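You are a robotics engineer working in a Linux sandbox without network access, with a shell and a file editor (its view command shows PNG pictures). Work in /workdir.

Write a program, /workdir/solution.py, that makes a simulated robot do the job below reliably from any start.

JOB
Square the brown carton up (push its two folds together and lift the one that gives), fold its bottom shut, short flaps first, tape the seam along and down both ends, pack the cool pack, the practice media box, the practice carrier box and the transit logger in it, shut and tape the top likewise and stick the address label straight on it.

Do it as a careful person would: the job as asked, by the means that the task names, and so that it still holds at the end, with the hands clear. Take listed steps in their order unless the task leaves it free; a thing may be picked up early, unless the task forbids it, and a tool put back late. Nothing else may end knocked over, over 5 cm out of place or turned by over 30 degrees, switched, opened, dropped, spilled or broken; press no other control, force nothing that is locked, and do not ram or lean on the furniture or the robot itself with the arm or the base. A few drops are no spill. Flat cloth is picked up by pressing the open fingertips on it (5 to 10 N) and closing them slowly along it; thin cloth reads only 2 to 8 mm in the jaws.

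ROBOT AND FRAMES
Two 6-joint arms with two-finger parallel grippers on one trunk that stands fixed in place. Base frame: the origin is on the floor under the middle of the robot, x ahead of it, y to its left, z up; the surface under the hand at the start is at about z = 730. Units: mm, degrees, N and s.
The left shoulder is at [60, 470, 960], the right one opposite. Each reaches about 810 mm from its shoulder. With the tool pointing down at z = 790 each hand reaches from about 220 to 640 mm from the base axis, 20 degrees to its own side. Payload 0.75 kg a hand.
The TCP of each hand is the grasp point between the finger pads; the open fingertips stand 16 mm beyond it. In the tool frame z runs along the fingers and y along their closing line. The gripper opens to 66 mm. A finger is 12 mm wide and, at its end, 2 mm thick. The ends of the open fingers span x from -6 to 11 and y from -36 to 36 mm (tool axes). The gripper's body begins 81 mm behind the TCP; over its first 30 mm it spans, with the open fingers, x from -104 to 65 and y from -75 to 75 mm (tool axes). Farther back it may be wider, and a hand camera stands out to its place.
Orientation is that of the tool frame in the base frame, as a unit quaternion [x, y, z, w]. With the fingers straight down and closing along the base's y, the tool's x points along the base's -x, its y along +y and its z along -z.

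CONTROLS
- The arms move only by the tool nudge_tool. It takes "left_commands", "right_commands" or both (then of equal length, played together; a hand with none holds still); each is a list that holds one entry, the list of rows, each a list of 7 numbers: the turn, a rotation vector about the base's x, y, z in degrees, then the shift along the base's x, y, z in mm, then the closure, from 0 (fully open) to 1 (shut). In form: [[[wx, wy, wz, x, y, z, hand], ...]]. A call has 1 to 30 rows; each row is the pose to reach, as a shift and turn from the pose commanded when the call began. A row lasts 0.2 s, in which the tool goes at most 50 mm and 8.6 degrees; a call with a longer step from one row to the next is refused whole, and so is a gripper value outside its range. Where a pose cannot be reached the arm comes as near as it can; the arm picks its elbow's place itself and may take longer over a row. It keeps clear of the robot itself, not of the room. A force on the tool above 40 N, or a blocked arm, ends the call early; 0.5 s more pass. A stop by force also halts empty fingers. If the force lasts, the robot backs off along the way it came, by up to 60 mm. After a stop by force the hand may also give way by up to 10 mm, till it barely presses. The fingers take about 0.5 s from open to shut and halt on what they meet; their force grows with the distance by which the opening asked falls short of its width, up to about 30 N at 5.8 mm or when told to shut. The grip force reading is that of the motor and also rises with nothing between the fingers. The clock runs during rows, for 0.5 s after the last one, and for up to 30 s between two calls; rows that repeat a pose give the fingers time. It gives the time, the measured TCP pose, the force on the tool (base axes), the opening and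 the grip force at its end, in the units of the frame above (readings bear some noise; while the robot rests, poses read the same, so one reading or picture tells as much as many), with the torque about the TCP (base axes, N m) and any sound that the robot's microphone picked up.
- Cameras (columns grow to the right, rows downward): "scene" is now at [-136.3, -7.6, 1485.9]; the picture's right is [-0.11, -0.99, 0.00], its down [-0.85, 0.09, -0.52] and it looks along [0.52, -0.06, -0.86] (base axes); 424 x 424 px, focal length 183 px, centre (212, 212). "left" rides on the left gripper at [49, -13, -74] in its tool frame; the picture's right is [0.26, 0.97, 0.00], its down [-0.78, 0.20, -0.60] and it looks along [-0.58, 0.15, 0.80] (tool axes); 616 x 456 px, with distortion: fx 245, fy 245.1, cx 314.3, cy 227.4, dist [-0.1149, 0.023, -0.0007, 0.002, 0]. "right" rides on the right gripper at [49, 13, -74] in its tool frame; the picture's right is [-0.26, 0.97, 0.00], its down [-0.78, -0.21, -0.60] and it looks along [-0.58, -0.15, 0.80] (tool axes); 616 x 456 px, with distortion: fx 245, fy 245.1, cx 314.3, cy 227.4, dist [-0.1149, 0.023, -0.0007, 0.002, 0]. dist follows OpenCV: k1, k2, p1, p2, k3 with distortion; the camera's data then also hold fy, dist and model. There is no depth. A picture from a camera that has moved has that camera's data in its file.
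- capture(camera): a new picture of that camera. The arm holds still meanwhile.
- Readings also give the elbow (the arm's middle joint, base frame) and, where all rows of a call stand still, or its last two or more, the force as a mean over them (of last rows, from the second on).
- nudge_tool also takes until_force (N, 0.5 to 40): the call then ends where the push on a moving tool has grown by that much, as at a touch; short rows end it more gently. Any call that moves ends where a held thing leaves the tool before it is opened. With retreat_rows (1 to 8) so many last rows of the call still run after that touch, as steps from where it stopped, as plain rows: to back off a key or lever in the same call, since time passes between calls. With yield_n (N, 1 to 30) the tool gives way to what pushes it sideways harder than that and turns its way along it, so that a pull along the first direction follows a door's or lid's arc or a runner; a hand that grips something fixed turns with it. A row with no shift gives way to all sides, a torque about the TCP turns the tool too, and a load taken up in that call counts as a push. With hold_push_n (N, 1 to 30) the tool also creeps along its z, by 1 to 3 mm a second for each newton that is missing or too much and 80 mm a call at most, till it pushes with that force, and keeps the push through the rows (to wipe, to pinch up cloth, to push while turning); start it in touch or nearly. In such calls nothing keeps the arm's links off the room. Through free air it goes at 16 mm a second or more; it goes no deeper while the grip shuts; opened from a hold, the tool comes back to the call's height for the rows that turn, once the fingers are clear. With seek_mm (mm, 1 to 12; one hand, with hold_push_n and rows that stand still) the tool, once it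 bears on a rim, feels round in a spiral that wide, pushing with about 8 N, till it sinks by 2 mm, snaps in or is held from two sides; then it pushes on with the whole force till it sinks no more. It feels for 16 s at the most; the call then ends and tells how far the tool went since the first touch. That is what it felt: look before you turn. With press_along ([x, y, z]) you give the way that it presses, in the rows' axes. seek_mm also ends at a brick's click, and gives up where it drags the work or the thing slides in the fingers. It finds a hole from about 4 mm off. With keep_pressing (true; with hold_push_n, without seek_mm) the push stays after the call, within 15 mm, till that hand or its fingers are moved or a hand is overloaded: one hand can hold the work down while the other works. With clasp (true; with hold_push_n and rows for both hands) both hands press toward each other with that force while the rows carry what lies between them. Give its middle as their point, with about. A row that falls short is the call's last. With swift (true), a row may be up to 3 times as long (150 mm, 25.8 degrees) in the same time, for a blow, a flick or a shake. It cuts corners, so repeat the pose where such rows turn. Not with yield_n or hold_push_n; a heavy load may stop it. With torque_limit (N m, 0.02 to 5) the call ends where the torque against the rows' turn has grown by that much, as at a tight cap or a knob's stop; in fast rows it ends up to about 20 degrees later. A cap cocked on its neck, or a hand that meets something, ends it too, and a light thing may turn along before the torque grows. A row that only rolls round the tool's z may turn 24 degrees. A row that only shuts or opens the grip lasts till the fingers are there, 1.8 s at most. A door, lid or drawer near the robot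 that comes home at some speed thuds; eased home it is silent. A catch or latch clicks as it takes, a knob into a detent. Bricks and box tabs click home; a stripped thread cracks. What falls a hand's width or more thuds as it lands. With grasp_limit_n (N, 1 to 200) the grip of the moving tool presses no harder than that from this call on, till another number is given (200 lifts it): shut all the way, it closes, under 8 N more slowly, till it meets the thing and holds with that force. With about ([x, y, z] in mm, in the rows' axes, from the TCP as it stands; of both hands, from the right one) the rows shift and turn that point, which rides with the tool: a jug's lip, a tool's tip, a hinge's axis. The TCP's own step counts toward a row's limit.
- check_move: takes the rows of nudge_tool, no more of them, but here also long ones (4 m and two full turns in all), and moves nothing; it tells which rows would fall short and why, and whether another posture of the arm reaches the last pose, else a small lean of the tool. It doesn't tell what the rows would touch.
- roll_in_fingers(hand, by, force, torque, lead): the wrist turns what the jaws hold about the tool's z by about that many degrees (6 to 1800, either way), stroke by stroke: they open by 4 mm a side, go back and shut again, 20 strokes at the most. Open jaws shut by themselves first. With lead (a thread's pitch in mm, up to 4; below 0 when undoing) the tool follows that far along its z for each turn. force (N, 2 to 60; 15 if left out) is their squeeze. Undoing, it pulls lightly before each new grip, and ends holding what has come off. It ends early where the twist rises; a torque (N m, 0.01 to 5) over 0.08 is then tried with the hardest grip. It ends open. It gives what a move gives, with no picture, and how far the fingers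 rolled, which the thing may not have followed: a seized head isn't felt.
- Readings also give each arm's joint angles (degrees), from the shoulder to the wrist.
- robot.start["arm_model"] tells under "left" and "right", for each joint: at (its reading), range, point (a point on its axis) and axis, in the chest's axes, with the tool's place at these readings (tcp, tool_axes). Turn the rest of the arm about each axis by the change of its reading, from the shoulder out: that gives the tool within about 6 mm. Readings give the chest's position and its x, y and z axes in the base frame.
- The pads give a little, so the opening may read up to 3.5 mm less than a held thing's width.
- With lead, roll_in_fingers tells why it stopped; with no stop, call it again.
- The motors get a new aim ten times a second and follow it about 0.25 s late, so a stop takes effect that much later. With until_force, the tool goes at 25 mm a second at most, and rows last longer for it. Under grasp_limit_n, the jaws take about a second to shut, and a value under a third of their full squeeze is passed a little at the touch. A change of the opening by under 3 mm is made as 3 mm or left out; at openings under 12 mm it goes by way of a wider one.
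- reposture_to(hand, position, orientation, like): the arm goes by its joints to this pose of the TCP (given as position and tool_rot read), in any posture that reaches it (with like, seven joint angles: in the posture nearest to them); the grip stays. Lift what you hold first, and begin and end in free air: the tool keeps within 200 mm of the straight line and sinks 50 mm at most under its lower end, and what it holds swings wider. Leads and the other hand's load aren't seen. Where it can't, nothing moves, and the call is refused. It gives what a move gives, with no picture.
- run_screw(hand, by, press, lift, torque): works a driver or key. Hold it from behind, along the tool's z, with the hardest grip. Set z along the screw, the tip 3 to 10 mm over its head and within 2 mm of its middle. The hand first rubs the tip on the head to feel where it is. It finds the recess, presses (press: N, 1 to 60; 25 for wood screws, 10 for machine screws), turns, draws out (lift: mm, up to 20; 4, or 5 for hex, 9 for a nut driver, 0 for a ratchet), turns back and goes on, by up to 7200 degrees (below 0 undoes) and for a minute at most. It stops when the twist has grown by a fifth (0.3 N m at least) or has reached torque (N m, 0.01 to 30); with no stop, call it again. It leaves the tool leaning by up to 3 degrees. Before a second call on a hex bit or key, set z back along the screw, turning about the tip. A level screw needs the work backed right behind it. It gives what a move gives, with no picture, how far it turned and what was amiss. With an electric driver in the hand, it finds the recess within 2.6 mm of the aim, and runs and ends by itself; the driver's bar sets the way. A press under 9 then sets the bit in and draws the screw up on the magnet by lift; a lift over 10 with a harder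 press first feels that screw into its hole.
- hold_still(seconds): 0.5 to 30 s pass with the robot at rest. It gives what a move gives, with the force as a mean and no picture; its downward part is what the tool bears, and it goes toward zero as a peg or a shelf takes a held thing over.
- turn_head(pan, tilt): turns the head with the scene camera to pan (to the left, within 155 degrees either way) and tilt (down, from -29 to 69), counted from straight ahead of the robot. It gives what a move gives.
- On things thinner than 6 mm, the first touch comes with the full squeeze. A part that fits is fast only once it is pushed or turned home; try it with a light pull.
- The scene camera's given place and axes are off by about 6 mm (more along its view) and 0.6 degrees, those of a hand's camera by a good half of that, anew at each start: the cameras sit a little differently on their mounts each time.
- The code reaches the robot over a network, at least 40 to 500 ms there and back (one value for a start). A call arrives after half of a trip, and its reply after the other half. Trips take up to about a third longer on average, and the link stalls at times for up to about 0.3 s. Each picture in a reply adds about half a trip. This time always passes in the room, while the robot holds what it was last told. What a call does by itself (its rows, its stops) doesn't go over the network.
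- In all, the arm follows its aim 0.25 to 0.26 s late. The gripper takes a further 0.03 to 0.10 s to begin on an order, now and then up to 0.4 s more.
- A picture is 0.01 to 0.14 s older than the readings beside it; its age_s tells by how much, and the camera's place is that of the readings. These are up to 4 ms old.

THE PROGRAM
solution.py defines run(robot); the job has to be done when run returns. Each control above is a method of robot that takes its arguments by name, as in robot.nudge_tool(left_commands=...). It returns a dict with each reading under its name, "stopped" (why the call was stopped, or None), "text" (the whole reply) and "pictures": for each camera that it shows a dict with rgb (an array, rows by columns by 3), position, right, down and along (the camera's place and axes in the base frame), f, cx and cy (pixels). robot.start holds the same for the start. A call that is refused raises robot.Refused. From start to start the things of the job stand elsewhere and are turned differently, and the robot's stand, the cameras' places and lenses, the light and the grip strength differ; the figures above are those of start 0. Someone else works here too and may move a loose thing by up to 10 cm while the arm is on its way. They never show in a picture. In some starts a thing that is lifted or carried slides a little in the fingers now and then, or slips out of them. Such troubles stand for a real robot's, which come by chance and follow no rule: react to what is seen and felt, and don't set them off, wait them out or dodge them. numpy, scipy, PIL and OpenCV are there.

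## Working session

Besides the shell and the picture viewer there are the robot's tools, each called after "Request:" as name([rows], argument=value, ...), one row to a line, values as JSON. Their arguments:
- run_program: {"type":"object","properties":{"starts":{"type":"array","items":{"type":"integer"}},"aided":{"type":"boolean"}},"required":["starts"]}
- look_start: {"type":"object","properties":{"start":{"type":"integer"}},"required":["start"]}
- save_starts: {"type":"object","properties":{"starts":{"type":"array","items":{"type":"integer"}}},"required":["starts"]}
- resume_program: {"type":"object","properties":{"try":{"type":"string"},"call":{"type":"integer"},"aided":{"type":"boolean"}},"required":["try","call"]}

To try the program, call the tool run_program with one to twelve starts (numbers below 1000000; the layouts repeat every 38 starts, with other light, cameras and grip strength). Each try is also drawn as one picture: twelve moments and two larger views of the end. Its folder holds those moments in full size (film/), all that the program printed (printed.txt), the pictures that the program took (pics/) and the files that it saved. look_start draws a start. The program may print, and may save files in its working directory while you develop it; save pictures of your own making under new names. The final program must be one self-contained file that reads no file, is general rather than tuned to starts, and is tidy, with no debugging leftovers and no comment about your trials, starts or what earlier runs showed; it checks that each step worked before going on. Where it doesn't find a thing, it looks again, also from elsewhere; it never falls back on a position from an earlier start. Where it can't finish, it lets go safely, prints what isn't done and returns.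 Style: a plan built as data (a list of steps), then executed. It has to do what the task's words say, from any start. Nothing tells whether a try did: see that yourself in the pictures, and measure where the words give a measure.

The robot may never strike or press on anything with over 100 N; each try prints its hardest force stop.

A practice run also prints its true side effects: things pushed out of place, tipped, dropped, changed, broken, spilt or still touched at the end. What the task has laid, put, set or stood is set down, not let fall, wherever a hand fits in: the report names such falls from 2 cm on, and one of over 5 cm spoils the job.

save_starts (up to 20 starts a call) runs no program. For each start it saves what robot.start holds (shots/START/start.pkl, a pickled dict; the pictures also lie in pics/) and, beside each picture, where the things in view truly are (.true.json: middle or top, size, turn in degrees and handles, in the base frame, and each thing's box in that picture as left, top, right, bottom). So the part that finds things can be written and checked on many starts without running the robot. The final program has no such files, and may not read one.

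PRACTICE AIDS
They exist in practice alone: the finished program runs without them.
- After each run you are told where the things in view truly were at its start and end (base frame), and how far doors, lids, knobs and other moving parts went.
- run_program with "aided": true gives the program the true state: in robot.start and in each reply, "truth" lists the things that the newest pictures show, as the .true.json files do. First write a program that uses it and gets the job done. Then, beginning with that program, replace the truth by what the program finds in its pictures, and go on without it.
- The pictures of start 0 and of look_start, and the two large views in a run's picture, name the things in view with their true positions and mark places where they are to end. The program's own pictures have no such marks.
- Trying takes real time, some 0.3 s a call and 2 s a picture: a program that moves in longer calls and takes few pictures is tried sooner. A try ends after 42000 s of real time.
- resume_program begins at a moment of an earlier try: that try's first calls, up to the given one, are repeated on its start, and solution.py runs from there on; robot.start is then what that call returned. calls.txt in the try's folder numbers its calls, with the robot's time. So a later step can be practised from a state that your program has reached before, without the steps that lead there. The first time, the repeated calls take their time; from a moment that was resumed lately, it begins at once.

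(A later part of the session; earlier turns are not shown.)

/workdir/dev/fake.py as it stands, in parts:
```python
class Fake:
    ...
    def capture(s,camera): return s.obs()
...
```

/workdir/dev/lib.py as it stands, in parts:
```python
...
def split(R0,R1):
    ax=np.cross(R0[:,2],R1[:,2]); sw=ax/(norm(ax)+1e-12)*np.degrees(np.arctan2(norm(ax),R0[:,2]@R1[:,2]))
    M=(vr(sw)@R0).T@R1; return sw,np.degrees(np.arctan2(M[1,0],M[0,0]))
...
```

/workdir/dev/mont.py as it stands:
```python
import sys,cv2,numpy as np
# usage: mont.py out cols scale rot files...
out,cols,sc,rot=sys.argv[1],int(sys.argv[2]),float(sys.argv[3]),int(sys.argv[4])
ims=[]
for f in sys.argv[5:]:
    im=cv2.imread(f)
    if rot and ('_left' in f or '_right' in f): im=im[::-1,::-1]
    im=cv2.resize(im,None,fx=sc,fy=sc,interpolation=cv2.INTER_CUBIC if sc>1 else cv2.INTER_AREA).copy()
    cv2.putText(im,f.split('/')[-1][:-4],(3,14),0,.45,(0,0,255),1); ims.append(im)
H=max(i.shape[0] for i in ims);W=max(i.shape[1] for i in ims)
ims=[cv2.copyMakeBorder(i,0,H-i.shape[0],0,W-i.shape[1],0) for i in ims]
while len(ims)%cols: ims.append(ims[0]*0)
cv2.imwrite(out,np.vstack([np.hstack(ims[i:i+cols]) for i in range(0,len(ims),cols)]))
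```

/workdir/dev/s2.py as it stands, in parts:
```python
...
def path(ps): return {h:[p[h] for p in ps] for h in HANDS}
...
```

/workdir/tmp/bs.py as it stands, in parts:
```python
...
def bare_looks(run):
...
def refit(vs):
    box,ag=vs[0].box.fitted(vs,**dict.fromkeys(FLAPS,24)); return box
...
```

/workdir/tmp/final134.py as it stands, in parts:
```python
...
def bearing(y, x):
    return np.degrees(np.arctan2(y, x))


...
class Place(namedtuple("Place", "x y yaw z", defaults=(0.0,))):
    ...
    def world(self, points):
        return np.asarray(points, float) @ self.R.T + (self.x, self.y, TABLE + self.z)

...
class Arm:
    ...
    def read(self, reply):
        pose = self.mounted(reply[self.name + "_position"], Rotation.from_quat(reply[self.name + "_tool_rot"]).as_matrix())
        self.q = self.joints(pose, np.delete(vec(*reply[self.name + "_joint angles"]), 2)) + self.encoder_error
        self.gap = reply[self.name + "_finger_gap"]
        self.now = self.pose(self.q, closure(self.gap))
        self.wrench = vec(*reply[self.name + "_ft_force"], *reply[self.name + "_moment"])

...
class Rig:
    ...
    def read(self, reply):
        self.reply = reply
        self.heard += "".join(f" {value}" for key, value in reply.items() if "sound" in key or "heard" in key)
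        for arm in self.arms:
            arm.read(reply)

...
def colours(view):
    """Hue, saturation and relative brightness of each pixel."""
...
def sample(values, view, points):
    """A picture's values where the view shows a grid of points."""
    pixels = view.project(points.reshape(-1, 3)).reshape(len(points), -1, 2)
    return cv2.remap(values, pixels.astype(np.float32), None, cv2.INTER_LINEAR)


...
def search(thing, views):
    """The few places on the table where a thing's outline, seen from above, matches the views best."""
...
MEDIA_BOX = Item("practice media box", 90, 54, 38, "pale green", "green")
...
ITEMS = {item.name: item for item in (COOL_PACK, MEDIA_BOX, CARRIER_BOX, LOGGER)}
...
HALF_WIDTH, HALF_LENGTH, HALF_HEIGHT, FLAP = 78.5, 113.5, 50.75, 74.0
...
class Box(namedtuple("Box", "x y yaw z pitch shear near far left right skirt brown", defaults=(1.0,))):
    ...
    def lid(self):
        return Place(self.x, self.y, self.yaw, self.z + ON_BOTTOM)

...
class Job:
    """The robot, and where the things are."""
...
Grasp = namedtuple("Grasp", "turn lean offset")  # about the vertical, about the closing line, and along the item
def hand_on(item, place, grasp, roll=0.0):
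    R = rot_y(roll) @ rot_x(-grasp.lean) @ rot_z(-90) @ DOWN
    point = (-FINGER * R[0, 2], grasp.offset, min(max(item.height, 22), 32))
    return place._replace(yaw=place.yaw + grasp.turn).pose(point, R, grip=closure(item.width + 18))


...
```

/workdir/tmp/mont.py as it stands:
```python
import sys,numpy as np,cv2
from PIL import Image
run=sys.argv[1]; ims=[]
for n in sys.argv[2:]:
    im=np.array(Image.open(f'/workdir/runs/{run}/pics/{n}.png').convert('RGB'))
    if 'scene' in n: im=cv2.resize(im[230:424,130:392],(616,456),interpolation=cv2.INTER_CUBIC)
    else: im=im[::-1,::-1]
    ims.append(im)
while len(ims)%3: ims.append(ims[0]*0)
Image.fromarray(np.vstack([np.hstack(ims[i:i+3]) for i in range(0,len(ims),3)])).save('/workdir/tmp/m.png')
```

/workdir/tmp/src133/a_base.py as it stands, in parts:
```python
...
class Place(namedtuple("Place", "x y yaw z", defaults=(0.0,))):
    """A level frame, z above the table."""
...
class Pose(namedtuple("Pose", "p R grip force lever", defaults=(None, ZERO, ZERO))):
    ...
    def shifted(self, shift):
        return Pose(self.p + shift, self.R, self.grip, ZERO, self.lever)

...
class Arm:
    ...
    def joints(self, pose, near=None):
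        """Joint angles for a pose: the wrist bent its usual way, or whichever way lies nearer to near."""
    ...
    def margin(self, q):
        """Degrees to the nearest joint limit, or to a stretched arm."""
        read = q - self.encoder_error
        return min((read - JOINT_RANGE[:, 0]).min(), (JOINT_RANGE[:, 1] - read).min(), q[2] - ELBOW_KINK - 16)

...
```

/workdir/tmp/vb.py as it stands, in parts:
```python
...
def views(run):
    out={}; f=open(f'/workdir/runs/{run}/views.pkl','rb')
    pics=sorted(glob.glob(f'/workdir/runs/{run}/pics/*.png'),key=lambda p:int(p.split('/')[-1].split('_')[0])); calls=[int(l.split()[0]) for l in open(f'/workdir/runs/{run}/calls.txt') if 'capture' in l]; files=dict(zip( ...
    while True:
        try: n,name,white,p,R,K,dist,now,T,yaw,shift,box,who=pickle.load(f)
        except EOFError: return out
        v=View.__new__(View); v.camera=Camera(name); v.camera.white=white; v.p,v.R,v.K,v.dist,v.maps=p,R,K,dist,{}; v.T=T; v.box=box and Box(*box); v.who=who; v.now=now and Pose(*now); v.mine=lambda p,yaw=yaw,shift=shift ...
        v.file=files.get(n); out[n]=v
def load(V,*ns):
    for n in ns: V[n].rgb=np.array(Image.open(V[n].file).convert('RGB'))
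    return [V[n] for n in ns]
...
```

```bash
cd /workdir && python3 tmp/mont.py 135_start380 411_left 433_scene 438_left 441_scene 477_scene 489_scene && python3 - <<'E'
from PIL import Image
im=Image.open('tmp/m.png'); im.resize((im.width*3//4,im.height*3//4)).save('tmp/m.png')
E
python3 tmp/ends.py 135 top; python3 tmp/ends.py 135 bottom; python3 - <<'E'
from PIL import Image
import numpy as np
a=[np.array(Image.open(f'/workdir/tmp/m_{w}.png')) for w in ('top','bottom')]
rows=[x[r*280+20:r*280+150] for x in a for r in range(len(x)//280)]
Image.fromarray(np.vstack(rows)).resize((1440,len(rows)*130*3//4)).save('/workdir/tmp/m2.png')
E
```

```text
(no output)
```

View /workdir/tmp/m.png

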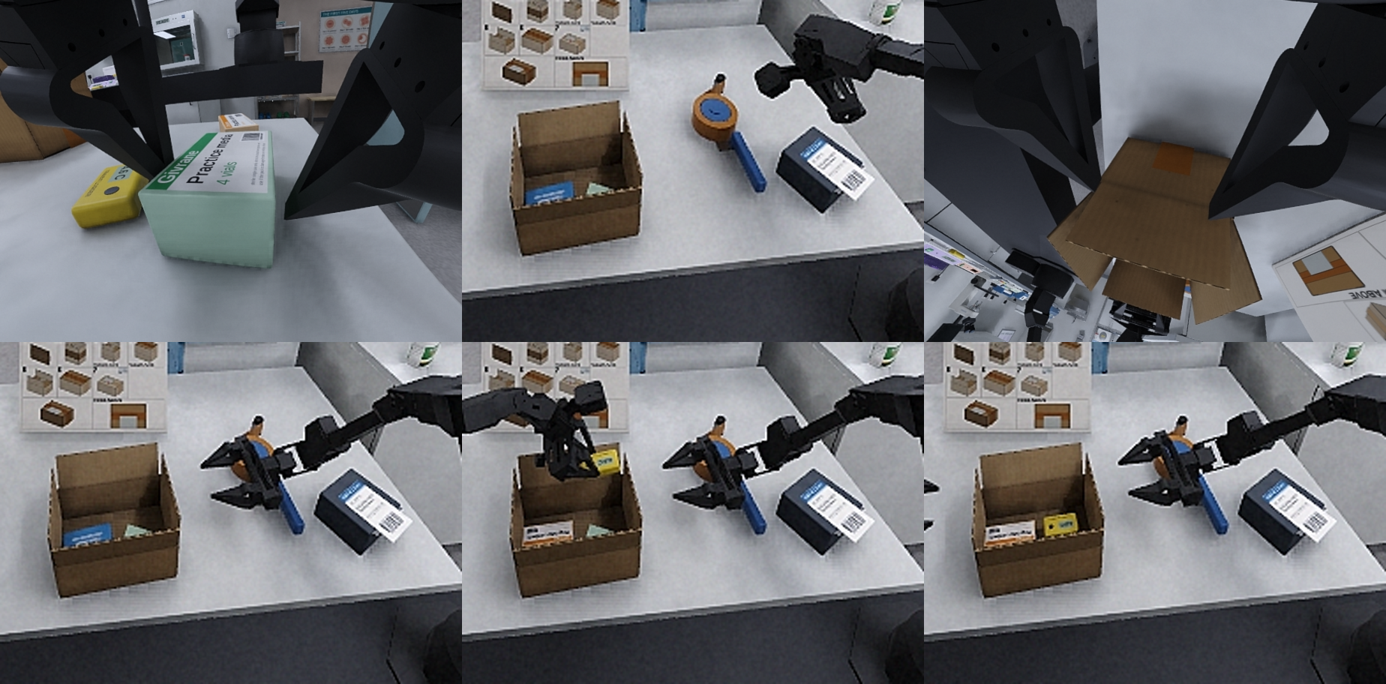

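View /workdir/tmp/m2.png

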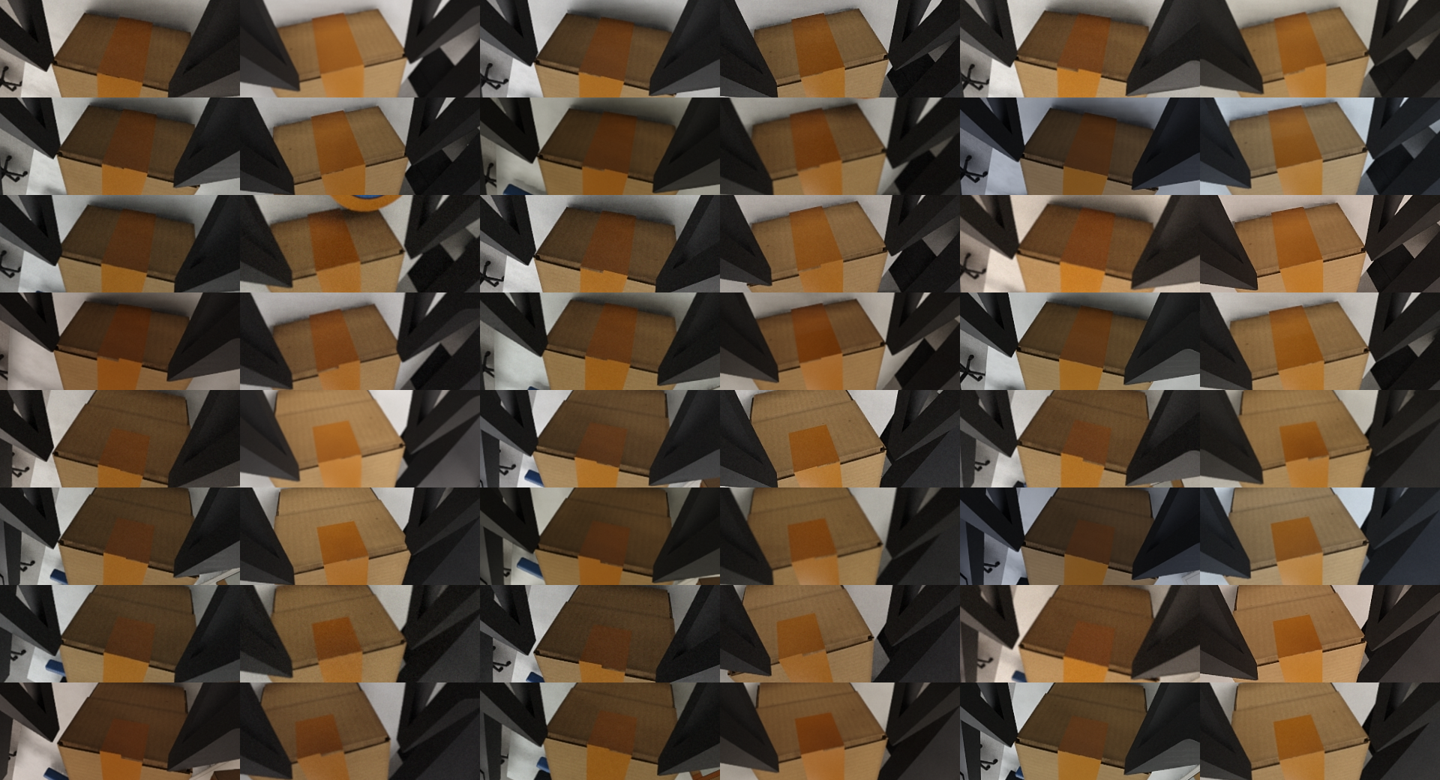

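```bash
cd /workdir && cat > solution.py <<'E'
import numpy as np
from scipy.spatial.transform import Rotation
def run(robot):
    s=robot.start
    print({k:s[k] for k in s if k.startswith('left') or k=='clock'})
    for cam in ('left','scene','right'):
        o=robot.capture(camera=cam)
        for t in o.get('truth',[]):
            if 'media' in t['name']:
                R=Rotation.from_quat(s['left_tool_rot']).as_matrix()
                print(cam,t['centre'],t['yaw'],t.get('tilt'),'in tool',np.round((np.array(t['centre'])-s['left_position'])@R))
E
grep -n "def travel" -A52 src/d_rig.py; grep -n "left the tool" -B16 -A10 src/d_rig.py
```

```text
148:    def travel(self, station, obstacles, speed=42.0, turn=7.5):
149-        """Go to a station through joint space, round the obstacles."""
150-        ways = {}
151-        for arm, pose in station.items():
152-            way = self.route(arm, arm.joints(pose), obstacles)
153-            way = np.vstack([np.linspace(a, b, 25) for a, b in zip(way, way[1:])])
154-            poses = [arm.pose(q) for q in way]
155-            steps = [max(norm(a.p - b.p) / speed, norm(turn_of(a.R @ b.R.T)) / turn, abs(change).max() / 10, 1e-6)
156-                     for a, b, change in zip(poses, poses[1:], np.diff(way, axis=0))]
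157-            ways[arm] = way, np.cumsum([0, *steps])
158-            arm.bias = arm.bias * 0.5
159-        rows = int(max(marks[-1] for _, marks in ways.values())) + 2
160-        pace = np.cumsum([min(1, 0.35 * min(row + 1, rows + 1 - row)) for row in range(rows + 1)])
161-        track = [{} for _ in pace]
162-        for arm, (way, marks) in ways.items():
163-            grip = arm.goal.grip if station[arm].grip is None else station[arm].grip
164-            for row, share in zip(track, pace / pace[-1]):
165-                q = vec(*(np.interp(share * marks[-1], marks, joint) for joint in way.T))
166-                row[arm] = arm.command(q, arm.pose(q, grip))
167-        self.play(track)
168-        for arm in station:
169-            arm.refine_aim()
```

Request:
resume_program(try="135_start380", call=386, aided=true)

```text
start 380: the program ran to its end; ended at 618 s after 3 calls; force stops 0; side effects: course media is still touched; picture: runs/136_start380/film.png
truly, at the start (base frame, mm): brown carton middle [492.0, 32.0, 732.0], turned -122.0 degrees; cool pack middle [496.0, 266.0, 742.0], turned -81.0 degrees; brown carton inside top [454.0, 56.0, 808.0], turned -122.0 degrees; practice media box middle [362.0, 320.0, 749.0], turned 135.0 degrees; practice carrier box middle [357.0, 445.0, 743.0], turned -161.0 degrees; transit logger middle [515.0, 377.0, 739.0], turned 26.0 degrees; address label middle [343.0, -519.0, 806.0], turned -62.0 degrees; brown carton back bottom flap middle [337.0, -47.0, 741.0], turned to 0.0 degrees (shut 90.0, open 0.0); brown carton back wall middle [412.0, -95.0, 741.0], turned to 178.0 degrees (shut 90.0, open 0.0); brown carton back top flap middle [487.0, -142.0, 741.0], turned to 0.0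 degrees (shut 90.0, open 0.0); brown carton front bottom flap middle [417.0, 79.0, 732.0], turned to 0.0 degrees (shut 90.0, open 0.0); brown carton left bottom flap middle [439.0, 107.0, 738.0], turned to 0.0 degrees (shut 90.0, open 0.0); brown carton left wall middle [511.0, 61.0, 738.0], turned to 2.0 degrees (shut 90.0, open 0.0); brown carton front top flap middle [567.0, -16.0, 732.0], turned to 0.0 degrees (shut 90.0, open 0.0); brown carton left top flap middle [583.0, 16.0, 738.0], turned to 0.0 degrees (shut 90.0, open 0.0); blue tape gun middle [487.0, -341.0, 759.0], turned 5.0 degrees
truly, at the end (base frame, mm): brown carton middle [437.0, 23.0, 782.0], turned -84.0 degrees; cool pack middle [357.0, 68.0, 749.0], turned 96.0 degrees; practice media box middle [477.0, 93.0, 1030.0], turned -19.0 degrees; practice carrier box middle [357.0, 445.0, 743.0], turned -161.0 degrees; transit logger middle [515.0, 377.0, 739.0], turned 26.0 degrees; address label middle [343.0, -519.0, 806.0], turned -62.0 degrees; brown carton right top flap middle [372.0, -96.0, 867.0], turned to -0.0 degrees (shut 90.0, open 0.0); brown carton right wall middle [372.0, -96.0, 782.0], turned to 89.5 degrees (shut 90.0, open 0.0); brown carton front top flap middle [449.0, 24.0, 869.0], turned to -17.8 degrees (shut 90.0, open 0.0); brown carton right bottom flap middle [368.0, -58.0, 736.0], turned to 89.9 degrees (shut 90.0, open 0.0); brown carton left top flap middle [350.0, 126.0, 867.0], turned to 0.4 degrees (shut 90.0, open 0.0); brown carton back top flap middle [276.0, 6.0, 870.0], turned to -11.8 degrees (shut 90.0, open 0.0); brown carton back wall middle [284.0, 7.0, 782.0], turned to 90.5 degrees (shut 90.0, open 0.0); blue tape gun middle [492.0, -343.0, 759.0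], turned 3.0 degrees; brown carton front bottom flap middle [399.0, 19.0, 732.0], turned to 90.1 degrees (shut 90.0, open 0.0); brown carton left wall middle [350.0, 126.0, 782.0], turned to 89.5 degrees (shut 90.0, open 0.0)
truly, parts that move: brown carton back bottom flap turns from 90 (shut) to 0 (open) degrees: 0 at the start, 0 to 90.3 on the way, 90.2 at the end; brown carton back wall turns from 90 (shut) to 0 (open) degrees: 178 at the start, 45 to 178 on the way, 90.5 at the end; brown carton back top flap turns from 90 (shut) to 0 (open) degrees: 0 at the start, -30.3 to 3 on the way, -11.8 at the end; brown carton front bottom flap turns from 90 (shut) to 0 (open) degrees: 0 at the start, 0 to 90.3 on the way, 90.1 at the end; brown carton left bottom flap turns from 90 (shut) to 0 (open) degrees: 0 at the start, 0 to 108.6 on the way, 89.9 at the end; brown carton left wall turns from 90 (shut) to 0 (open) degrees: 2 at the start, 2 to 135 on the way, 89.5 at the end; brown carton front top flap turns from 90 (shut) to 0 (open) degrees: 0 at the start, -41.1 to 3.7 on the way, -17.8 at the end; brown carton left top flap turns from 90 (shut) to 0 (open) degrees: 0 at the start, 0 to 0.4 on the way, 0.4 at the end
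{'clock': 617.1, 'left_position': [465.6, 97.0, 1038.3], 'left_tool_rot': [0.145, 0.951, -0.23, 0.146], 'left_ft_force': [9.9, -6.6, 1.0], 'left_moment': [0.15, 0.12, 0.0], 'left_finger_gap': 57.0, 'left_grip_force': 8.7, 'left_joint angles': [37.3, 19.8, 0.0, 72.8, 17.1, 60.3, 15.0], 'left_elbow': [185.2, 374.1, 1222.0], "left joints allow a turn about the tool's z of": [190.0, -160.0]}
left [477.0, 93.0, 1030.0] -19.0 40 in tool [-8.  4. 11.]
scene [477.0, 93.0, 1030.0] -19.0 40 in tool [-8.  4. 11.]
right [477.0, 93.0, 1030.0] -19.0 40 in tool [-8.  4. 11.]
```

```bash
cd /workdir && cp solution.py tmp/diag.py && cp tmp/final134.py solution.py; ls runs/136_start380/pics; python3 tmp/mont.py 136_start380 $(ls runs/136_start380/pics | grep png | sed 's/.png//' | tail -3); sed -n 52,147p src/d_rig.py; grep -h " pick:\| put_in:" runs/133_start35[1-6]/log.txt | grep -o "\(pick\|put_in\):[0-9]* l[^ ]* [^ ]* [^ ]* [^ ]* [^ ]*g5[0-9]" | sed 's/ l.*g/ g/' | tr '\n' ' '
```

```text
433_left.json
433_left.png
434_scene.json
434_scene.png
435_right.json
435_right.png
            self.read(self.robot.nudge_tool(**{arm.name + "_commands": [rows[arm]] for arm in rows}, **options))
            stopped = self.reply["stopped"] or ""
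            if stopped or "short by" in self.reply["text"]:
                self.read(self.robot.hold_still(seconds=0.5))
                for arm in self.arms:
                    arm.find_aim()
                losers = [arm for arm in self.arms if len(arm.carried) and f"{arm.name} hand): the held thing left" in stopped]
                for arm in losers:
                    arm.load, arm.carried = NO_LOAD
                done = np.argmin([sum(norm(aim - arm.aim) for arm, (aim, _) in row.items()) for row in sent])
                lack = max(norm(arm.pose(aim).p - arm.pose(arm.aim).p) for arm, (aim, _) in sent[done].items())
                if "the held thing left" in stopped and not losers:
                    track = sent[done:] + track
                elif lack < 15 and not stopped:
                    track = sent[done + 1:] + track
                else:
                    for arm in self.arms:
                        arm.start_afresh(arm.goal.grip)
                    kind = Overload if "force" in stopped and not losers else Trouble
                    raise kind(stopped.split(";")[0].split(" (the")[0] or "a pose was out of reach")

    def move(self, *stations, speed=30.0, turn=6.0, hold=0, **options):
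        """Go through the stations on straight lines, at speed mm and turn degrees a row at the most."""
        arms = [arm for arm in self.arms if any(arm in station for station in stations)]
        track = []
        for station in stations:
            legs = {arm: (arm.goal, station.get(arm, arm.goal)) for arm in arms}
            turns = {arm: turn_of(b.R @ a.R.T) for arm, (a, b) in legs.items()}
            rows = max(max(norm(b.p - a.p + 1.2 * (b.force - a.force)) / speed, norm(turns[arm]) / turn)
                       for arm, (a, b) in legs.items())
            for share in np.linspace(0, 1, int(rows + 0.999) + 1 + (rows < 0.001))[1:]:
                track.append({})
                for arm, (a, b) in legs.items():
                    pose = Pose(a.p + (b.p - a.p) * share, rotation(turns[arm] * share) @ a.R,
                                a.grip if b.grip is None else b.grip, a.force + (b.force - a.force) * share,
                                b.lever if b.force.any() else a.lever)
                    track[-1][arm] = arm.command(arm.joints(pose, arm.goal_q), pose)
        self.play(track + track[-1:] * hold, **options)

    def settle(self, *arms, within=2.0, tries=3):
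        """Take up what the soft joints have left of the last move. For hands in free air only."""
        for _ in range(tries):
            row = {}
            for arm in arms:
                if arm.miss() > within:
                    miss = np.clip(arm.goal_q - arm.q, -2, 2)
                    miss *= abs(miss) > 0.07
                    arm.bias = np.clip(arm.bias + miss, -2, 2)
                    arm.slack = np.where(miss * arm.slack < 0, 0.6 * np.sign(miss), arm.slack)
                    row[arm] = arm.command(arm.goal_q, arm.goal)
            if not row:
                return
            self.play([row])

    def ease(self, arm):
        """Stop pressing, and stay put."""
        arm.start_afresh(arm.goal.grip)
        arm.slack = np.zeros(6)
        self.move({arm: arm.goal})

    def bear_down(self, arm):
        """Press harder till the hand is as low as it should be. Gives what it still lacks."""
        for _ in range(3):
            lack = arm.now.p[2] - arm.goal.p[2]
            if lack > 3.5:
                self.move({arm: arm.goal._replace(force=arm.goal.force - Z * min(0.5 * lack, 2.5))})
        return arm.now.p[2] - arm.goal.p[2]

    def route(self, arm, end, obstacles):
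        """A way through joint space to end that keeps the hand off the obstacles and off the other hand."""
        other = self.arms[arm is self.left]
        other_hand = other.surface(other.goal)[::5]

        def clearance(q):
            points = arm.surface(arm.pose(q))
            between = np.linalg.norm(points[::5, None] - other_hand, axis=2).min() - 45
            gaps = between, STAND_PLATE.gap(points) - 25, *(block.gap(points) for block in [TABLE_TOP, *obstacles])
            return np.minimum(gaps, 30)

        def raised(q, by):
            return q - vec(0, by, 0, 0, 0, 0)

        def worst(way):
            return min((clearance(q) - enough).min()
                       for a, b in zip(way, way[1:]) for q in np.linspace(a, b, int(abs(a - b).max() / 7) + 3))

        start = arm.goal_q
        enough = np.minimum(clearance(start), clearance(end)) - 3
        rated = []
        for first, last in ((0, 0), (0, 12), (12, 0), (12, 12), (0, 25), (25, 0), (25, 25), (40, 40)):
            way = [start, raised(start, first), raised(end, last), end]
            rated.append((worst(way), way))
            if rated[-1][0] >= 0:
                break
        return max(rated, key=lambda entry: entry[0])[1]

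pick:1163 g58 pick:1163 g58 pick:1163 g58 pick:1163 g58 pick:1163 g58 pick:1165 g54 pick:1171 g54 pick:1165 g54 pick:1171 g54 put_in:1276 g54 put_in:1278 g54 put_in:1279 g54 put_in:1280 g54 pick:1165 g53 pick:1171 g53 put_in:1276 g53 put_in:1278 g53 put_in:1279 g53 put_in:1280 g53 pick:1163 g58 pick:1163 g58 pick:1163 g58 pick:1163 g58 pick:1163 g58 put_in:1283 g58 pick:1163 g58 pick:1163 g58 pick:1163 g58 pick:1163 g58 pick:1163 g57 pick:1163 g58 pick:1163 g58 pick:1163 g58 pick:1163 g58 pick:1163 g58 put_in:1283 g58 pick:1163 g58 pick:1163 g58 pick:1163 g58 pick:1163 g58 pick:1163 g58 pick:1165 g54 pick:1171 g54 pick:1165 g54 pick:1171 g54 put_in:1276 g54 put_in:1278 g54 put_in:1279 g54 put_in:1280 g54 pick:1165 g53 pick:1171 g53 put_in:1276 g53 put_in:1278 g53 put_in:1279 g53 put_in:1280 g53 pick:1163 g58 pick:1163 g58 pick:1163 g58 pick:1163 g58 pick:1163 g58 put_in:1283 g58 pick:1163 g58 pick:1163 g58 pick:1163 g58 pick:1163 g58 pick:1163 g58 put_in:1283 g58 pick:1165 g53 pick:1171 g53 pick:1163 g58 pick:1163 g58 pick:1163 g58 pick:1163 g58 pick:1163 g58 pick:1165 g54 pick:1171 g54 pick:1165 g54 pick:1171 g54 put_in:1276 g54 put_in:1278 g54 put_in:1279 g54 put_in:1280 g54 pick:1165 g57 pick:1171 g57 put_in:1276 g57 put_in:1278 g57 put_in:1279 g57 put_in:1280 g57 pick:1163 g58 pick:1163 g58 pick:1163 g58 pick:1163 g58 pick:1163 g58 put_in:1283 g58 pick:1163 g58 pick:1163 g58 pick:1163 g58 pick:1163 g58 pick:1163 g58 put_in:1283 g58 pick:1163 g58 pick:1163 g58 pick:1163 g58 pick:1163 g58 pick:1163 g58 pick:1165 g54 pick:1171 g54 pick:1165 g54 pick:1171 g54 put_in:1276 g54 put_in:1278 g54 put_in:1279 g54 put_in:1280 g54 pick:1165 g53 pick:1171 g53 put_in:1276 g53 put_in:1278 g53 put_in:1279 g53 put_in:1280 g53 pick:1163 g58 pick:1163 g58 pick:1163 g58 pick:1163 g58 pick:1163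 g58 put_in:1283 g58 pick:1163 g58 pick:1163 g58 pick:1163 g58 pick:1163 g58 pick:1163 g58 put_in:1283 g58 pick:1163 g58 pick:1163 g58 pick:1163 g58 pick:1163 g58 pick:1163 g58 pick:1165 g54 pick:1171 g54 pick:1165 g54 pick:1171 g54 put_in:1276 g54 put_in:1278 g54 put_in:1279 g54 put_in:1280 g54 pick:1165 g56 pick:1171 g55 put_in:1276 g55 put_in:1278 g55 put_in:1279 g55 put_in:1280 g55 pick:1163 g58 pick:1163 g58 pick:1163 g58 pick:1163 g58 pick:1163 g58 put_in:1283 g58 pick:1163 g58 pick:1163 g58 pick:1163 g58 pick:1163 g58 pick:1163 g58 put_in:1283 g58 pick:1163 g58 pick:1163 g58 pick:1163 g58 pick:1163 g58 pick:1163 g58 pick:1163 g58 pick:1163 g58 pick:1163 g58 pick:1163 g58 pick:1163 g58 pick:1165 g54 pick:1171 g54 put_in:1276 g54 put_in:1278 g54 put_in:1279 g54 put_in:1280 g54 pick:1165 g53 pick:1171 g53 put_in:1276 g53 put_in:1278 g53 put_in:1279 g53 put_in:1280 g53 pick:1163 g58 pick:1163 g58 pick:1163 g58 pick:1163 g58 pick:1163 g58 put_in:1283 g58 pick:1163 g58 pick:1163 g58 pick:1163 g58 pick:1163 g58 pick:1163 g58 put_in:1283 g58 
```

View /workdir/tmp/m.png

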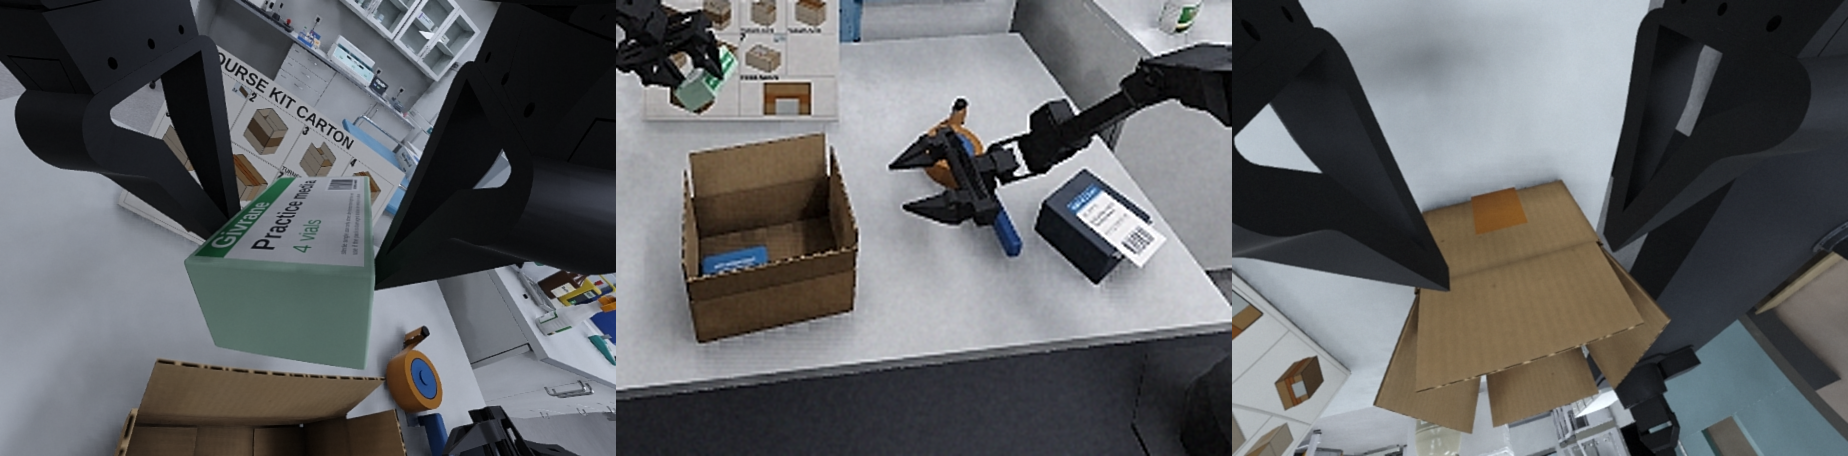

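```bash
cd /workdir && cat > tmp/gp.py <<'E'
exec(open('/workdir/tmp/vb.py').read())
import re,os
rows=[]
for f in sorted(glob.glob('/workdir/runs/1[123]*/log.txt')):
    run=f.split('/')[-2]; L=open(f).read().splitlines()
    if not os.path.exists(f'/workdir/runs/{run}/views.pkl'): continue
    V=None; last=None
    for i,l in enumerate(L):
        m=re.match(r'  find (.*?) \[(.*?)\]',l)
        if m: last=m
        if ' m pick:' in l and i+1<len(L) and ' m pick:' in L[i+1] and last and last.group(1) in ITEMS and (i+2>=len(L) or not L[i+2].startswith('  find')):
            g=[re.search(r' l\[.*?\]e\[.*?\]g(\d+)',x) for x in L[i:i+2]]
            if not all(g): continue
            try: V=V or views(run)
            except Exception: break
            n=max(k for k in V if k<int(l.split()[0]) and V[k].now)
            item=ITEMS[last.group(1)]; R=V[n].now.R; t=V[n].T.get(item.name)
            dy=((bearing(R[0,1],R[1,1])-t['yaw'])%180-90) if t else 0
            rows.append((run,item.name,int(g[0].group(1))-item.width,int(g[1].group(1))-item.width,round(np.degrees(np.arcsin(R[2,1]))),round(dy),last.group(2)))
import collections
for name in ITEMS:
    for rolled in (0,1):
        r=[x for x in rows if x[1]==name and (abs(x[4])>6)==rolled]
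        print(name,'rolled' if rolled else 'level',sorted(collections.Counter(x[3] for x in r).items()))
for x in [x for x in rows if abs(x[4])>6 or 0<x[3]<8][-24:]: print(*x)
E
python3 tmp/gp.py
```

```text
cool pack level [(0, 139)]
cool pack rolled [(3, 1)]
practice media box level [(-17, 1), (-1, 73)]
practice media box rolled [(0, 1), (1, 7), (2, 8), (3, 18)]
practice carrier box level [(-1, 136), (18, 1)]
practice carrier box rolled [(1, 1), (2, 3)]
transit logger level [(-1, 61), (0, 43)]
transit logger rolled [(1, 2), (2, 13)]
125_start272 transit logger 2 2 12 -77 531 328 354
125_start58 practice media box 3 1 -12 87 461 390 1
125_start58 practice carrier box 1 1 -12 -38 246 281 243
125_start64 practice media box 3 3 12 39 239 294 295
125_start64 practice media box 3 3 -12 -88 490 412 1
125_start64 transit logger 2 2 12 -70 348 429 352
125_start65 practice media box 3 3 -12 -83 439 327 176
125_start96 cool pack 3 3 -12 -89 613 279 90
125_start96 practice carrier box 2 2 -12 -40 247 281 244
132_start320 practice media box 3 3 -12 77 303 381 186
132_start342 practice media box 3 1 12 88 600 455 181
132_start343 practice media box 3 2 13 -62 378 424 165
132_start344 practice media box 3 3 12 -17 291 388 324
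132_start344 transit logger 2 2 -12 4 574 164 43
132_start347 practice media box 3 1 -12 89 298 378 180
132_start348 practice media box 3 3 -12 -85 409 330 -2
132_start348 transit logger 2 2 12 -76 529 328 174
133_start351 transit logger 2 2 12 41 638 274 294
133_start353 practice media box 3 3 12 -88 575 370 0
133_start355 practice media box 2 1 13 -26 281 455 327
133_start357 transit logger 2 2 12 -44 266 217 68
133_start361 practice media box 3 3 13 -61 416 422 165
133_start362 practice media box 3 3 -12 90 466 384 0
133_start362 practice carrier box 2 2 -12 -39 246 279 244
```

```bash
cd /workdir && sed -n 90,130p dev/addon.py | cut -c1-260; ls shots | head -5 | tr '\n' ' '; sed -n 1,22p src/d_rig.py; grep -n "def margin" -A4 src/a_base.py; grep -n "def joints" -A26 src/a_base.py
```

```text
def grow(o):
    k,v=o
    if k=='raw': return v
    if k=='thing': return THINGS[v]
    if k=='arm': return getattr(JOB.rig,v)
    if k=='dict': return {grow(a):grow(b) for a,b in v}
    v=[grow(x) for x in v]; return {'tuple':tuple,'list':list,'set':set}[k](v) if k in('tuple','list','set') else globals()[k](*v)
def holders(): return [JOB,*JOB.rig.arms,*JOB.rig.cameras.values()]
def run(robot):
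    global JOB,SPY
    SPY=Spy(robot); JOB=job=Job(SPY); t0=time.time(); first=0
    if STATE:
        name,SPY.n,SPY.yaw,SPY.shift,state=pickle.loads(zlib.decompress(base64.b64decode(STATE))); first=[s.name for s in PLAN].index(FIRST or name)
        for h,d in zip(holders(),state): vars(h).update(grow(d))
    for i,step in list(enumerate(PLAN+[Step('end',None)]))[first:]:
        if i>first:
            job.rig.read(SPY.hold_still(seconds=.5))
            pickle.dump((step.name,SPY.n,SPY.yaw,SPY.shift,[flat({k:v for k,v in vars(h).items() if k not in('rig','gun')}) for h in holders()]),open(f'ck{i}.pkl','wb'))
        log('==',i,step.name,'call',SPY.n,'clock %.0f'%SPY.clock,time.strftime('%T'))
        if i>LAST or not step.action: break
        def action(*a):
            try: return step.action(*a)
            except Trouble as t: log('!!',t); raise
            except Exception: import traceback; log('!!',traceback.format_exc()); raise
        if not perform(job,step._replace(action=action,tries=min(step.tries,TRIES))): print('GAVE UP at',i); break
        if i==0 and SPY.all:
            P=[(true_place(t,SPY.all,1),p) for t,p in job.places.items()]; A=np.array([a[:2] for a,p in P if a is not None]); B=np.array([p[:2] for a,p in P if a is not None]); a,b=A-A.mean(0),B-B.mean(0)
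            SPY.yaw=bearing((a[:,0]*b[:,1]-a[:,1]*b[:,0]).sum(),(a*b).sum()); SPY.shift=vec(*B.mean(0),0)-rot_z(SPY.yaw)@vec(*A.mean(0),0)
            log('frame',SPY.yaw,SPY.shift,*[t.name[-11:]+I(p[:3])+I(p[:2]-true_place(t,SPY.all)[:2]) for t,p in job.places.items() if true_place(t,SPY.all) is not None])
0 1 10 11 113 

# ---------------------------------------------------------------- the robot

ROOM = Place(0, 0, 0)
TABLE_TOP = Block(ROOM, (0, -999, -99), (999, 999, 0))
STAND_PLATE = Block(ROOM, (-999, -595, 30), (180, 595, 103))


class Rig:
    """Moves the arms and takes pictures. A station is a dict that gives a Pose for each arm that is to move."""

    def __init__(self, robot):
        self.robot = robot
        self.left, self.right = self.arms = Arm("left"), Arm("right")
        self.cameras = {arm: Camera(arm.name, arm) for arm in self.arms}
        self.cameras["scene"] = Camera("scene")
        self.heard = ""
        self.reply = None
        self.read(robot.start)
        for arm in self.arms:
            arm.find_aim()
225:    def margin(self, q):
226-        """Degrees to the nearest joint limit, or to a stretched arm."""
227-        read = q - self.encoder_error
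228-        return min((read - JOINT_RANGE[:, 0]).min(), (JOINT_RANGE[:, 1] - read).min(), q[2] - ELBOW_KINK - 16)
229-
210:    def joints(self, pose, near=None):
211-        """Joint angles for a pose: the wrist bent its usual way, or whichever way lies nearer to near."""
212-        s = -self.side
213-        wrist = (pose.p - pose.R[:, 2] * HAND - self.shoulder) @ self.tilt
214-        waist = bearing(wrist[1], wrist[0])
215-        cosine = (wrist @ wrist - UPPER_ARM ** 2 - FOREARM ** 2) / (2 * UPPER_ARM * FOREARM)
216-        elbow = np.degrees(np.arccos(np.clip(cosine, -1, 0.985)))
217-        c, n = cos_sin(elbow)
218-        lean = bearing(np.hypot(*wrist[:2]), wrist[2]) - bearing(FOREARM * n, UPPER_ARM + FOREARM * c)
219-        M = (self.tilt @ rot_z(waist) @ rot_y(lean + elbow)).T @ pose.R
220-        bend = np.degrees(np.arccos(np.clip(M[2, 2], -1, 1)))
221-        ways = [vec(s * waist, lean - ELBOW_KINK, elbow + ELBOW_KINK, s * bearing(w * M[1, 2], w * M[0, 2]),
222-                    w * bend, s * bearing(w * M[2, 1], -w * M[2, 0])) for w in (1, -1)]
223-        return ways[0] if near is None else min(ways, key=lambda q: abs(q - near).sum())
224-
225-    def margin(self, q):
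226-        """Degrees to the nearest joint limit, or to a stretched arm."""
227-        read = q - self.encoder_error
228-        return min((read - JOINT_RANGE[:, 0]).min(), (JOINT_RANGE[:, 1] - read).min(), q[2] - ELBOW_KINK - 16)
229-
230-    def give(self, q, force=ZERO, lever=ZERO):
231-        """How far the motors' aims must lie beyond q to bear the arm and its load and to exert the force."""
232-        p, R, axes, pivots = self.chain(q)
233-        shoulder, elbow, wrist = pivots[::2]
234-
235-        def torque(point, push):
236-            return (np.cross(point - pivots, push) * axes).sum(1) / 1000
```

```bash
cd /workdir && grep -n "JOINT_RANGE =" src/a_base.py; cat > tmp/rm.py <<'E'
exec(open('/workdir/tmp/vb.py').read())
class Fake: start=pickle.load(open('/workdir/shots/0/start.pkl','rb'))
job=Job(Fake()); arm=job.rig.left
def reach(item,place,grasp,roll=0):
    pose=hand_on(item,place,grasp,roll)
    return min(min(arm.margin(q), q[4]-14) for q in (arm.joints(pose),arm.joints(pose.shifted(Z*75))))-3
if __name__=='__main__':
    print('yaw      ',*['%4d'%y for y in range(0,180,15)])
    for x,y in itertools.product((280,430,580),(200,330,460)):
        print(x,y,'  ',*['%4d'%max(reach(MEDIA_BOX,Place(x,y,yaw),Grasp(t,25,15)) for t in (90,-90)) for yaw in range(0,180,15)])
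    for t in (90,-90): print(arm.joints(hand_on(MEDIA_BOX,Place(466,384,0),Grasp(t,25,15))))
E
python3 tmp/rm.py; grep -n "move_aside\|clear_room" src/*.py
```

```text
160:JOINT_RANGE = np.array([[-175, 175], [-104, 70], [ELBOW_KINK + 5, 178], [-175, 175], [-105, 126], [-175, 175]])
yaw          0   15   30   45   60   75   90  105  120  135  150  165
280 200      20   28   33   31   29   22   14    6   -2   -4    4   12
280 330       6   13   18   23   22   22   17   11    4   -2   -6    0
280 460      -6    0    4   10   15   18   20   17   13    8    2   -3
430 200      12   16   26   27   26   27   18   13    9   -1   -3    7
430 330       5   14   23   28   31   31   28   25   16    7   -1   -4
430 460      -7    2   11   19   27   33   31   32   26   17    9    0
580 200      17   17   13    7    0    5   11   16   19   12    9   10
580 330       4   12   21   20   16   11   16   20   21   12    4    1
580 460       0    2   10   19   23   19   15   19   23   18    9    1
[ 15.7  24.5 127.7 -61.3   7.5  75.3]
[   9.7   48.8   75.6    4.1   80.3 -171.9]
src/f_job.py:238:def move_aside(job, item, keep_clear):
src/f_job.py:265:def clear_room(job):
src/f_job.py:270:            move_aside(job, item, keep_clear)
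src/f_job.py:305:        move_aside(job, item, working_room(job)[:1])
src/g_carton.py:57:        clear_room(job)
```

```bash
cd /workdir && cat > tmp/tl.py <<'E'
exec(open('/workdir/tmp/bs.py').read().split("if __name__")[0])
import os
from multiprocessing import Pool
def one(run):
    try: V,out=bare_looks(run)
    except Exception: return []
    L=open(f'/workdir/runs/{run}/log.txt').read().splitlines(); rows=[]
    for ns,l,b in out:
        try: vs=load(V,*ns); box=refit(vs)
        except Exception as e: continue
        d=[x for x in L if ' m down_the_end' in x and int(x.split()[0])<ns[0]]
        H=[(int(re.search(r'roller\[(.*?)\]',x).group(1).split()[2]),'rip' in x) for x in d[-8:]]
        laid=next((h for h,r in H[::-1] if r),0)
        for v,side in zip(vs[1:],(1,-1)):
            val=colours(v)[1]; prof=[]
            for depth in range(12,62,2):
                on,be=(np.median(sample(val,v,box.lid.world([[(s*x,side*HALF_LENGTH,-depth) for x in xs] for s in (1,-1)]))) for xs in ((8,12,16),(33,38,43)))
                prof.append(on/be)
            rows.append((run,ns[0],box.z>80,side,laid,H[-1][0],np.array(prof)))
    return rows
runs=[f.split('/')[-2] for f in sorted(glob.glob('/workdir/runs/1[23]*/views.pkl'))]
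with Pool(4) as p: R=sum(p.map(one,runs),[])
pickle.dump(R,open('/workdir/tmp/tl.pkl','wb'))
E
time python3 tmp/tl.py; python3 - <<'E'
import pickle,numpy as np,collections
R=pickle.load(open('/workdir/tmp/tl.pkl','rb')); D=np.arange(12,62,2); print(len(R))
def f(p): return (p[(D>=38)&(D<=50)].min()-1)/(np.median(p[D<=34])-1)
R=[r for r in R if np.median(r[6][D<=34])>1.15]
S=sorted(R,key=lambda r:f(r[6]))
for r in S[:14]: print(*r[:6],'%.2f'%f(r[6]),' '.join('%d'%(10*x) for x in r[6][8:]))
print(np.percentile([f(r[6]) for r in R],[5,10,50]))
print(sorted(collections.Counter(r[4] for r in R if r[3]==1).items()))
E
```

```text
254
121_start229 684 False -1 -22 -22 0.12 20 20 20 20 20 19 16 12 11 14 17 18 18 18 18 17 18
121_start229 688 False -1 -22 -22 0.12 20 20 20 20 20 19 16 11 11 15 17 18 18 18 18 18 18
133_start362 345 True -1 -39 -55 0.41 24 21 19 18 18 19 18 19 19 19 18 18 18 18 18 16 13
132_start344 1061 False 1 -39 -39 0.53 15 15 15 16 15 16 15 14 15 16 15 15 15 15 15 16 15
132_start346 399 True 1 -40 -51 0.56 15 15 15 15 15 16 15 15 15 15 15 13 10 10 9 9 9
133_start353 679 False -1 -40 -40 0.72 20 20 20 20 20 20 20 20 19 19 18 17 17 17 17 17 17
133_start351 696 False -1 -44 -51 0.74 19 19 18 18 18 18 18 18 17 17 16 16 16 16 16 16 17
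132_start320 353 True 1 -38 -51 0.75 16 16 16 16 16 16 16 16 16 15 15 15 15 14 14 11 10
125_start266 677 False -1 -42 -42 0.76 21 21 21 21 21 21 20 20 20 19 19 19 19 18 18 18 18
132_start345 343 True 1 -33 -33 0.77 15 15 15 15 15 15 15 15 15 14 14 14 15 14 12 11 10
132_start350 575 True 1 -38 -54 0.77 15 15 15 16 16 15 15 15 15 14 14 14 15 15 15 14 14
121_start238 683 False -1 -53 -53 0.77 19 18 18 18 18 18 18 18 17 17 17 17 17 16 16 17 16
132_start342 778 False -1 -51 -51 0.78 20 20 19 19 19 19 19 19 18 18 18 18 18 18 18 18 18
121_start235 773 False -1 -54 -54 0.79 21 20 20 20 20 20 20 20 20 20 19 18 18 19 19 19 19
[0.77916591 0.80660425 0.96593118]
[(-55, 2), (-54, 3), (-53, 5), (-51, 8), (-50, 5), (-49, 2), (-48, 5), (-47, 2), (-46, 2), (-45, 3), (-44, 4), (-43, 4), (-42, 7), (-41, 4), (-40, 7), (-39, 11), (-38, 12), (-37, 9), (-36, 7), (-35, 2), (-34, 1), (-33, 4), (-32, 1), (-31, 2), (-29, 1), (-28, 1), (-26, 1), (-23, 4), (-22, 2), (-9, 2)]
real	0m11.140s
user	0m19.870s
sys	0m1.489s
```

```bash
cd /workdir && python3 - <<'E'
import pickle,numpy as np,glob,os,json
R=pickle.load(open('/workdir/tmp/tl.pkl','rb')); D=np.arange(12,62,2)
R=[r for r in R if r[6][np.isin(D,(12,22,32,40))].min()>1.2]
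print(len(R),np.round(sorted(r[6][(D>=42)&(D<=48)].min() for r in R)[:10],2))
for run in ('134_start365','134_start368','135_start376','135_start379','135_start385'):
    fs=sorted(glob.glob(f'runs/{run}/pics/*.json'),key=lambda p:int(os.path.basename(p).split('_')[0])); out=[]; cur=[]
    for f in fs:
        if 'right' in f: cur.append(json.load(open(f))['position'])
        elif 'left' in f or len(cur)>4:
            if len(cur)>4: out.append(cur)
            cur=[]
        else: cur=[]
    print(run,[len(c) for c in out]); print('  ',' '.join('%d/%d'%(p[1],p[2]) for p in out[0]))
E
grep -h -B7 "!! no tape" runs/13[23]*/log.txt | cut -c1-170 | grep -v withdraw | head -24
```

```text
230 [1.12 1.13 1.32 1.35 1.36 1.37 1.37 1.38 1.38 1.4 ]
134_start365 [63, 45, 33]
   -353/827 -355/814 -278/1217 -278/1217 -278/1217 -265/1170 -266/1160 -267/1160 -241/1163 -214/1166 -211/1166 -184/1167 -160/1169 -163/1168 -139/1170 -119/1171 -96/1171 -72/1171 -45/1171 -11/1169 116/1134 191/1036 188/1025 183/1030 181/1022 181/1010 181/996 178/995 175/988 167/991 164/992 163/994 -43/1183 -50/1166 -40/1167 -8/1154 87/1146 180/1039 174/1029 164/1031 158/1031 158/1032 157/1033 156/1033 156/1036 155/1036 154/1036 -47/1178 -51/1159 -36/1161 -7/1157 102/1127 173/1032 168/1024 158/1026 153/1028 152/1031 152/1033 151/1033 151/1033 151/1034 151/1033 -421/1237
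134_start368 [12, 30, 43]
   -359/824 -359/814 -274/1216 -274/1216 -274/1216 -273/1177 -273/1177 -273/1177 -264/1179 -264/1179 -264/1179 -421/1235
135_start376 [12, 29, 29]
   -390/828 -389/818 -311/1219 -311/1219 -311/1219 -303/1180 -303/1180 -303/1180 -298/1182 -298/1182 -298/1182 -429/1226
135_start379 [12, 30, 31]
   -356/833 -353/819 -310/1224 -309/1224 -309/1224 -302/1187 -302/1187 -302/1187 -298/1188 -298/1188 -298/1188 -432/1230
135_start385 [12, 42, 27]
   -344/833 -343/819 -309/1225 -309/1225 -309/1225 -305/1187 -305/1187 -305/1187 -300/1189 -300/1189 -300/1189 -431/1227
304 458 m up_the_end:1845 l[-4 70 4]e[-3 2 2]b[0 -7 4 1 3 -1] r[13 -128 145]e[0 8 -2]g20  roller[3 -121 -52] 
305 459 m up_the_end:1845 l[-4 70 4]e[-3 2 2]b[0 -7 4 1 3 -1] r[13 -123 146]e[-1 13 -4]g21  roller[0 -113 -51] 
306 460 m up_the_end:1845 l[-4 70 4]e[-3 2 2]b[0 -7 4 1 3 -1] r[11 -119 149]e[-2 17 -5]g21  roller[0 -108 -49] 
307 461 m up_the_end:1845 l[-3 70 4]e[-3 2 2]b[0 -7 4 1 3 -1] r[10 -115 153]e[-4 20 -4]g22  roller[-2 -101 -44] 
!! no tape comes off the gun
--
293 398 m up_the_end:1851 l[-5 70 4]e[-4 1 2]b[0 -12 12 5 -9 -5] r[14 -127 145]e[0 7 -1]g20  roller[2 -122 -51] 
294 399 m up_the_end:1851 l[-5 70 4]e[-4 1 2]b[0 -12 12 5 -9 -5] r[13 -123 146]e[-1 11 -3]g21  roller[-1 -114 -50] 
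295 400 m up_the_end:1851 l[-5 70 4]e[-4 1 2]b[0 -12 12 5 -9 -5] r[14 -119 147]e[-1 16 -5]g21  roller[-1 -109 -49] 
296 401 m up_the_end:1851 l[-5 70 4]e[-4 1 2]b[0 -12 12 5 -9 -5] r[14 -115 150]e[0 19 -5]g22  roller[0 -104 -45] 
!! no tape comes off the gun
```

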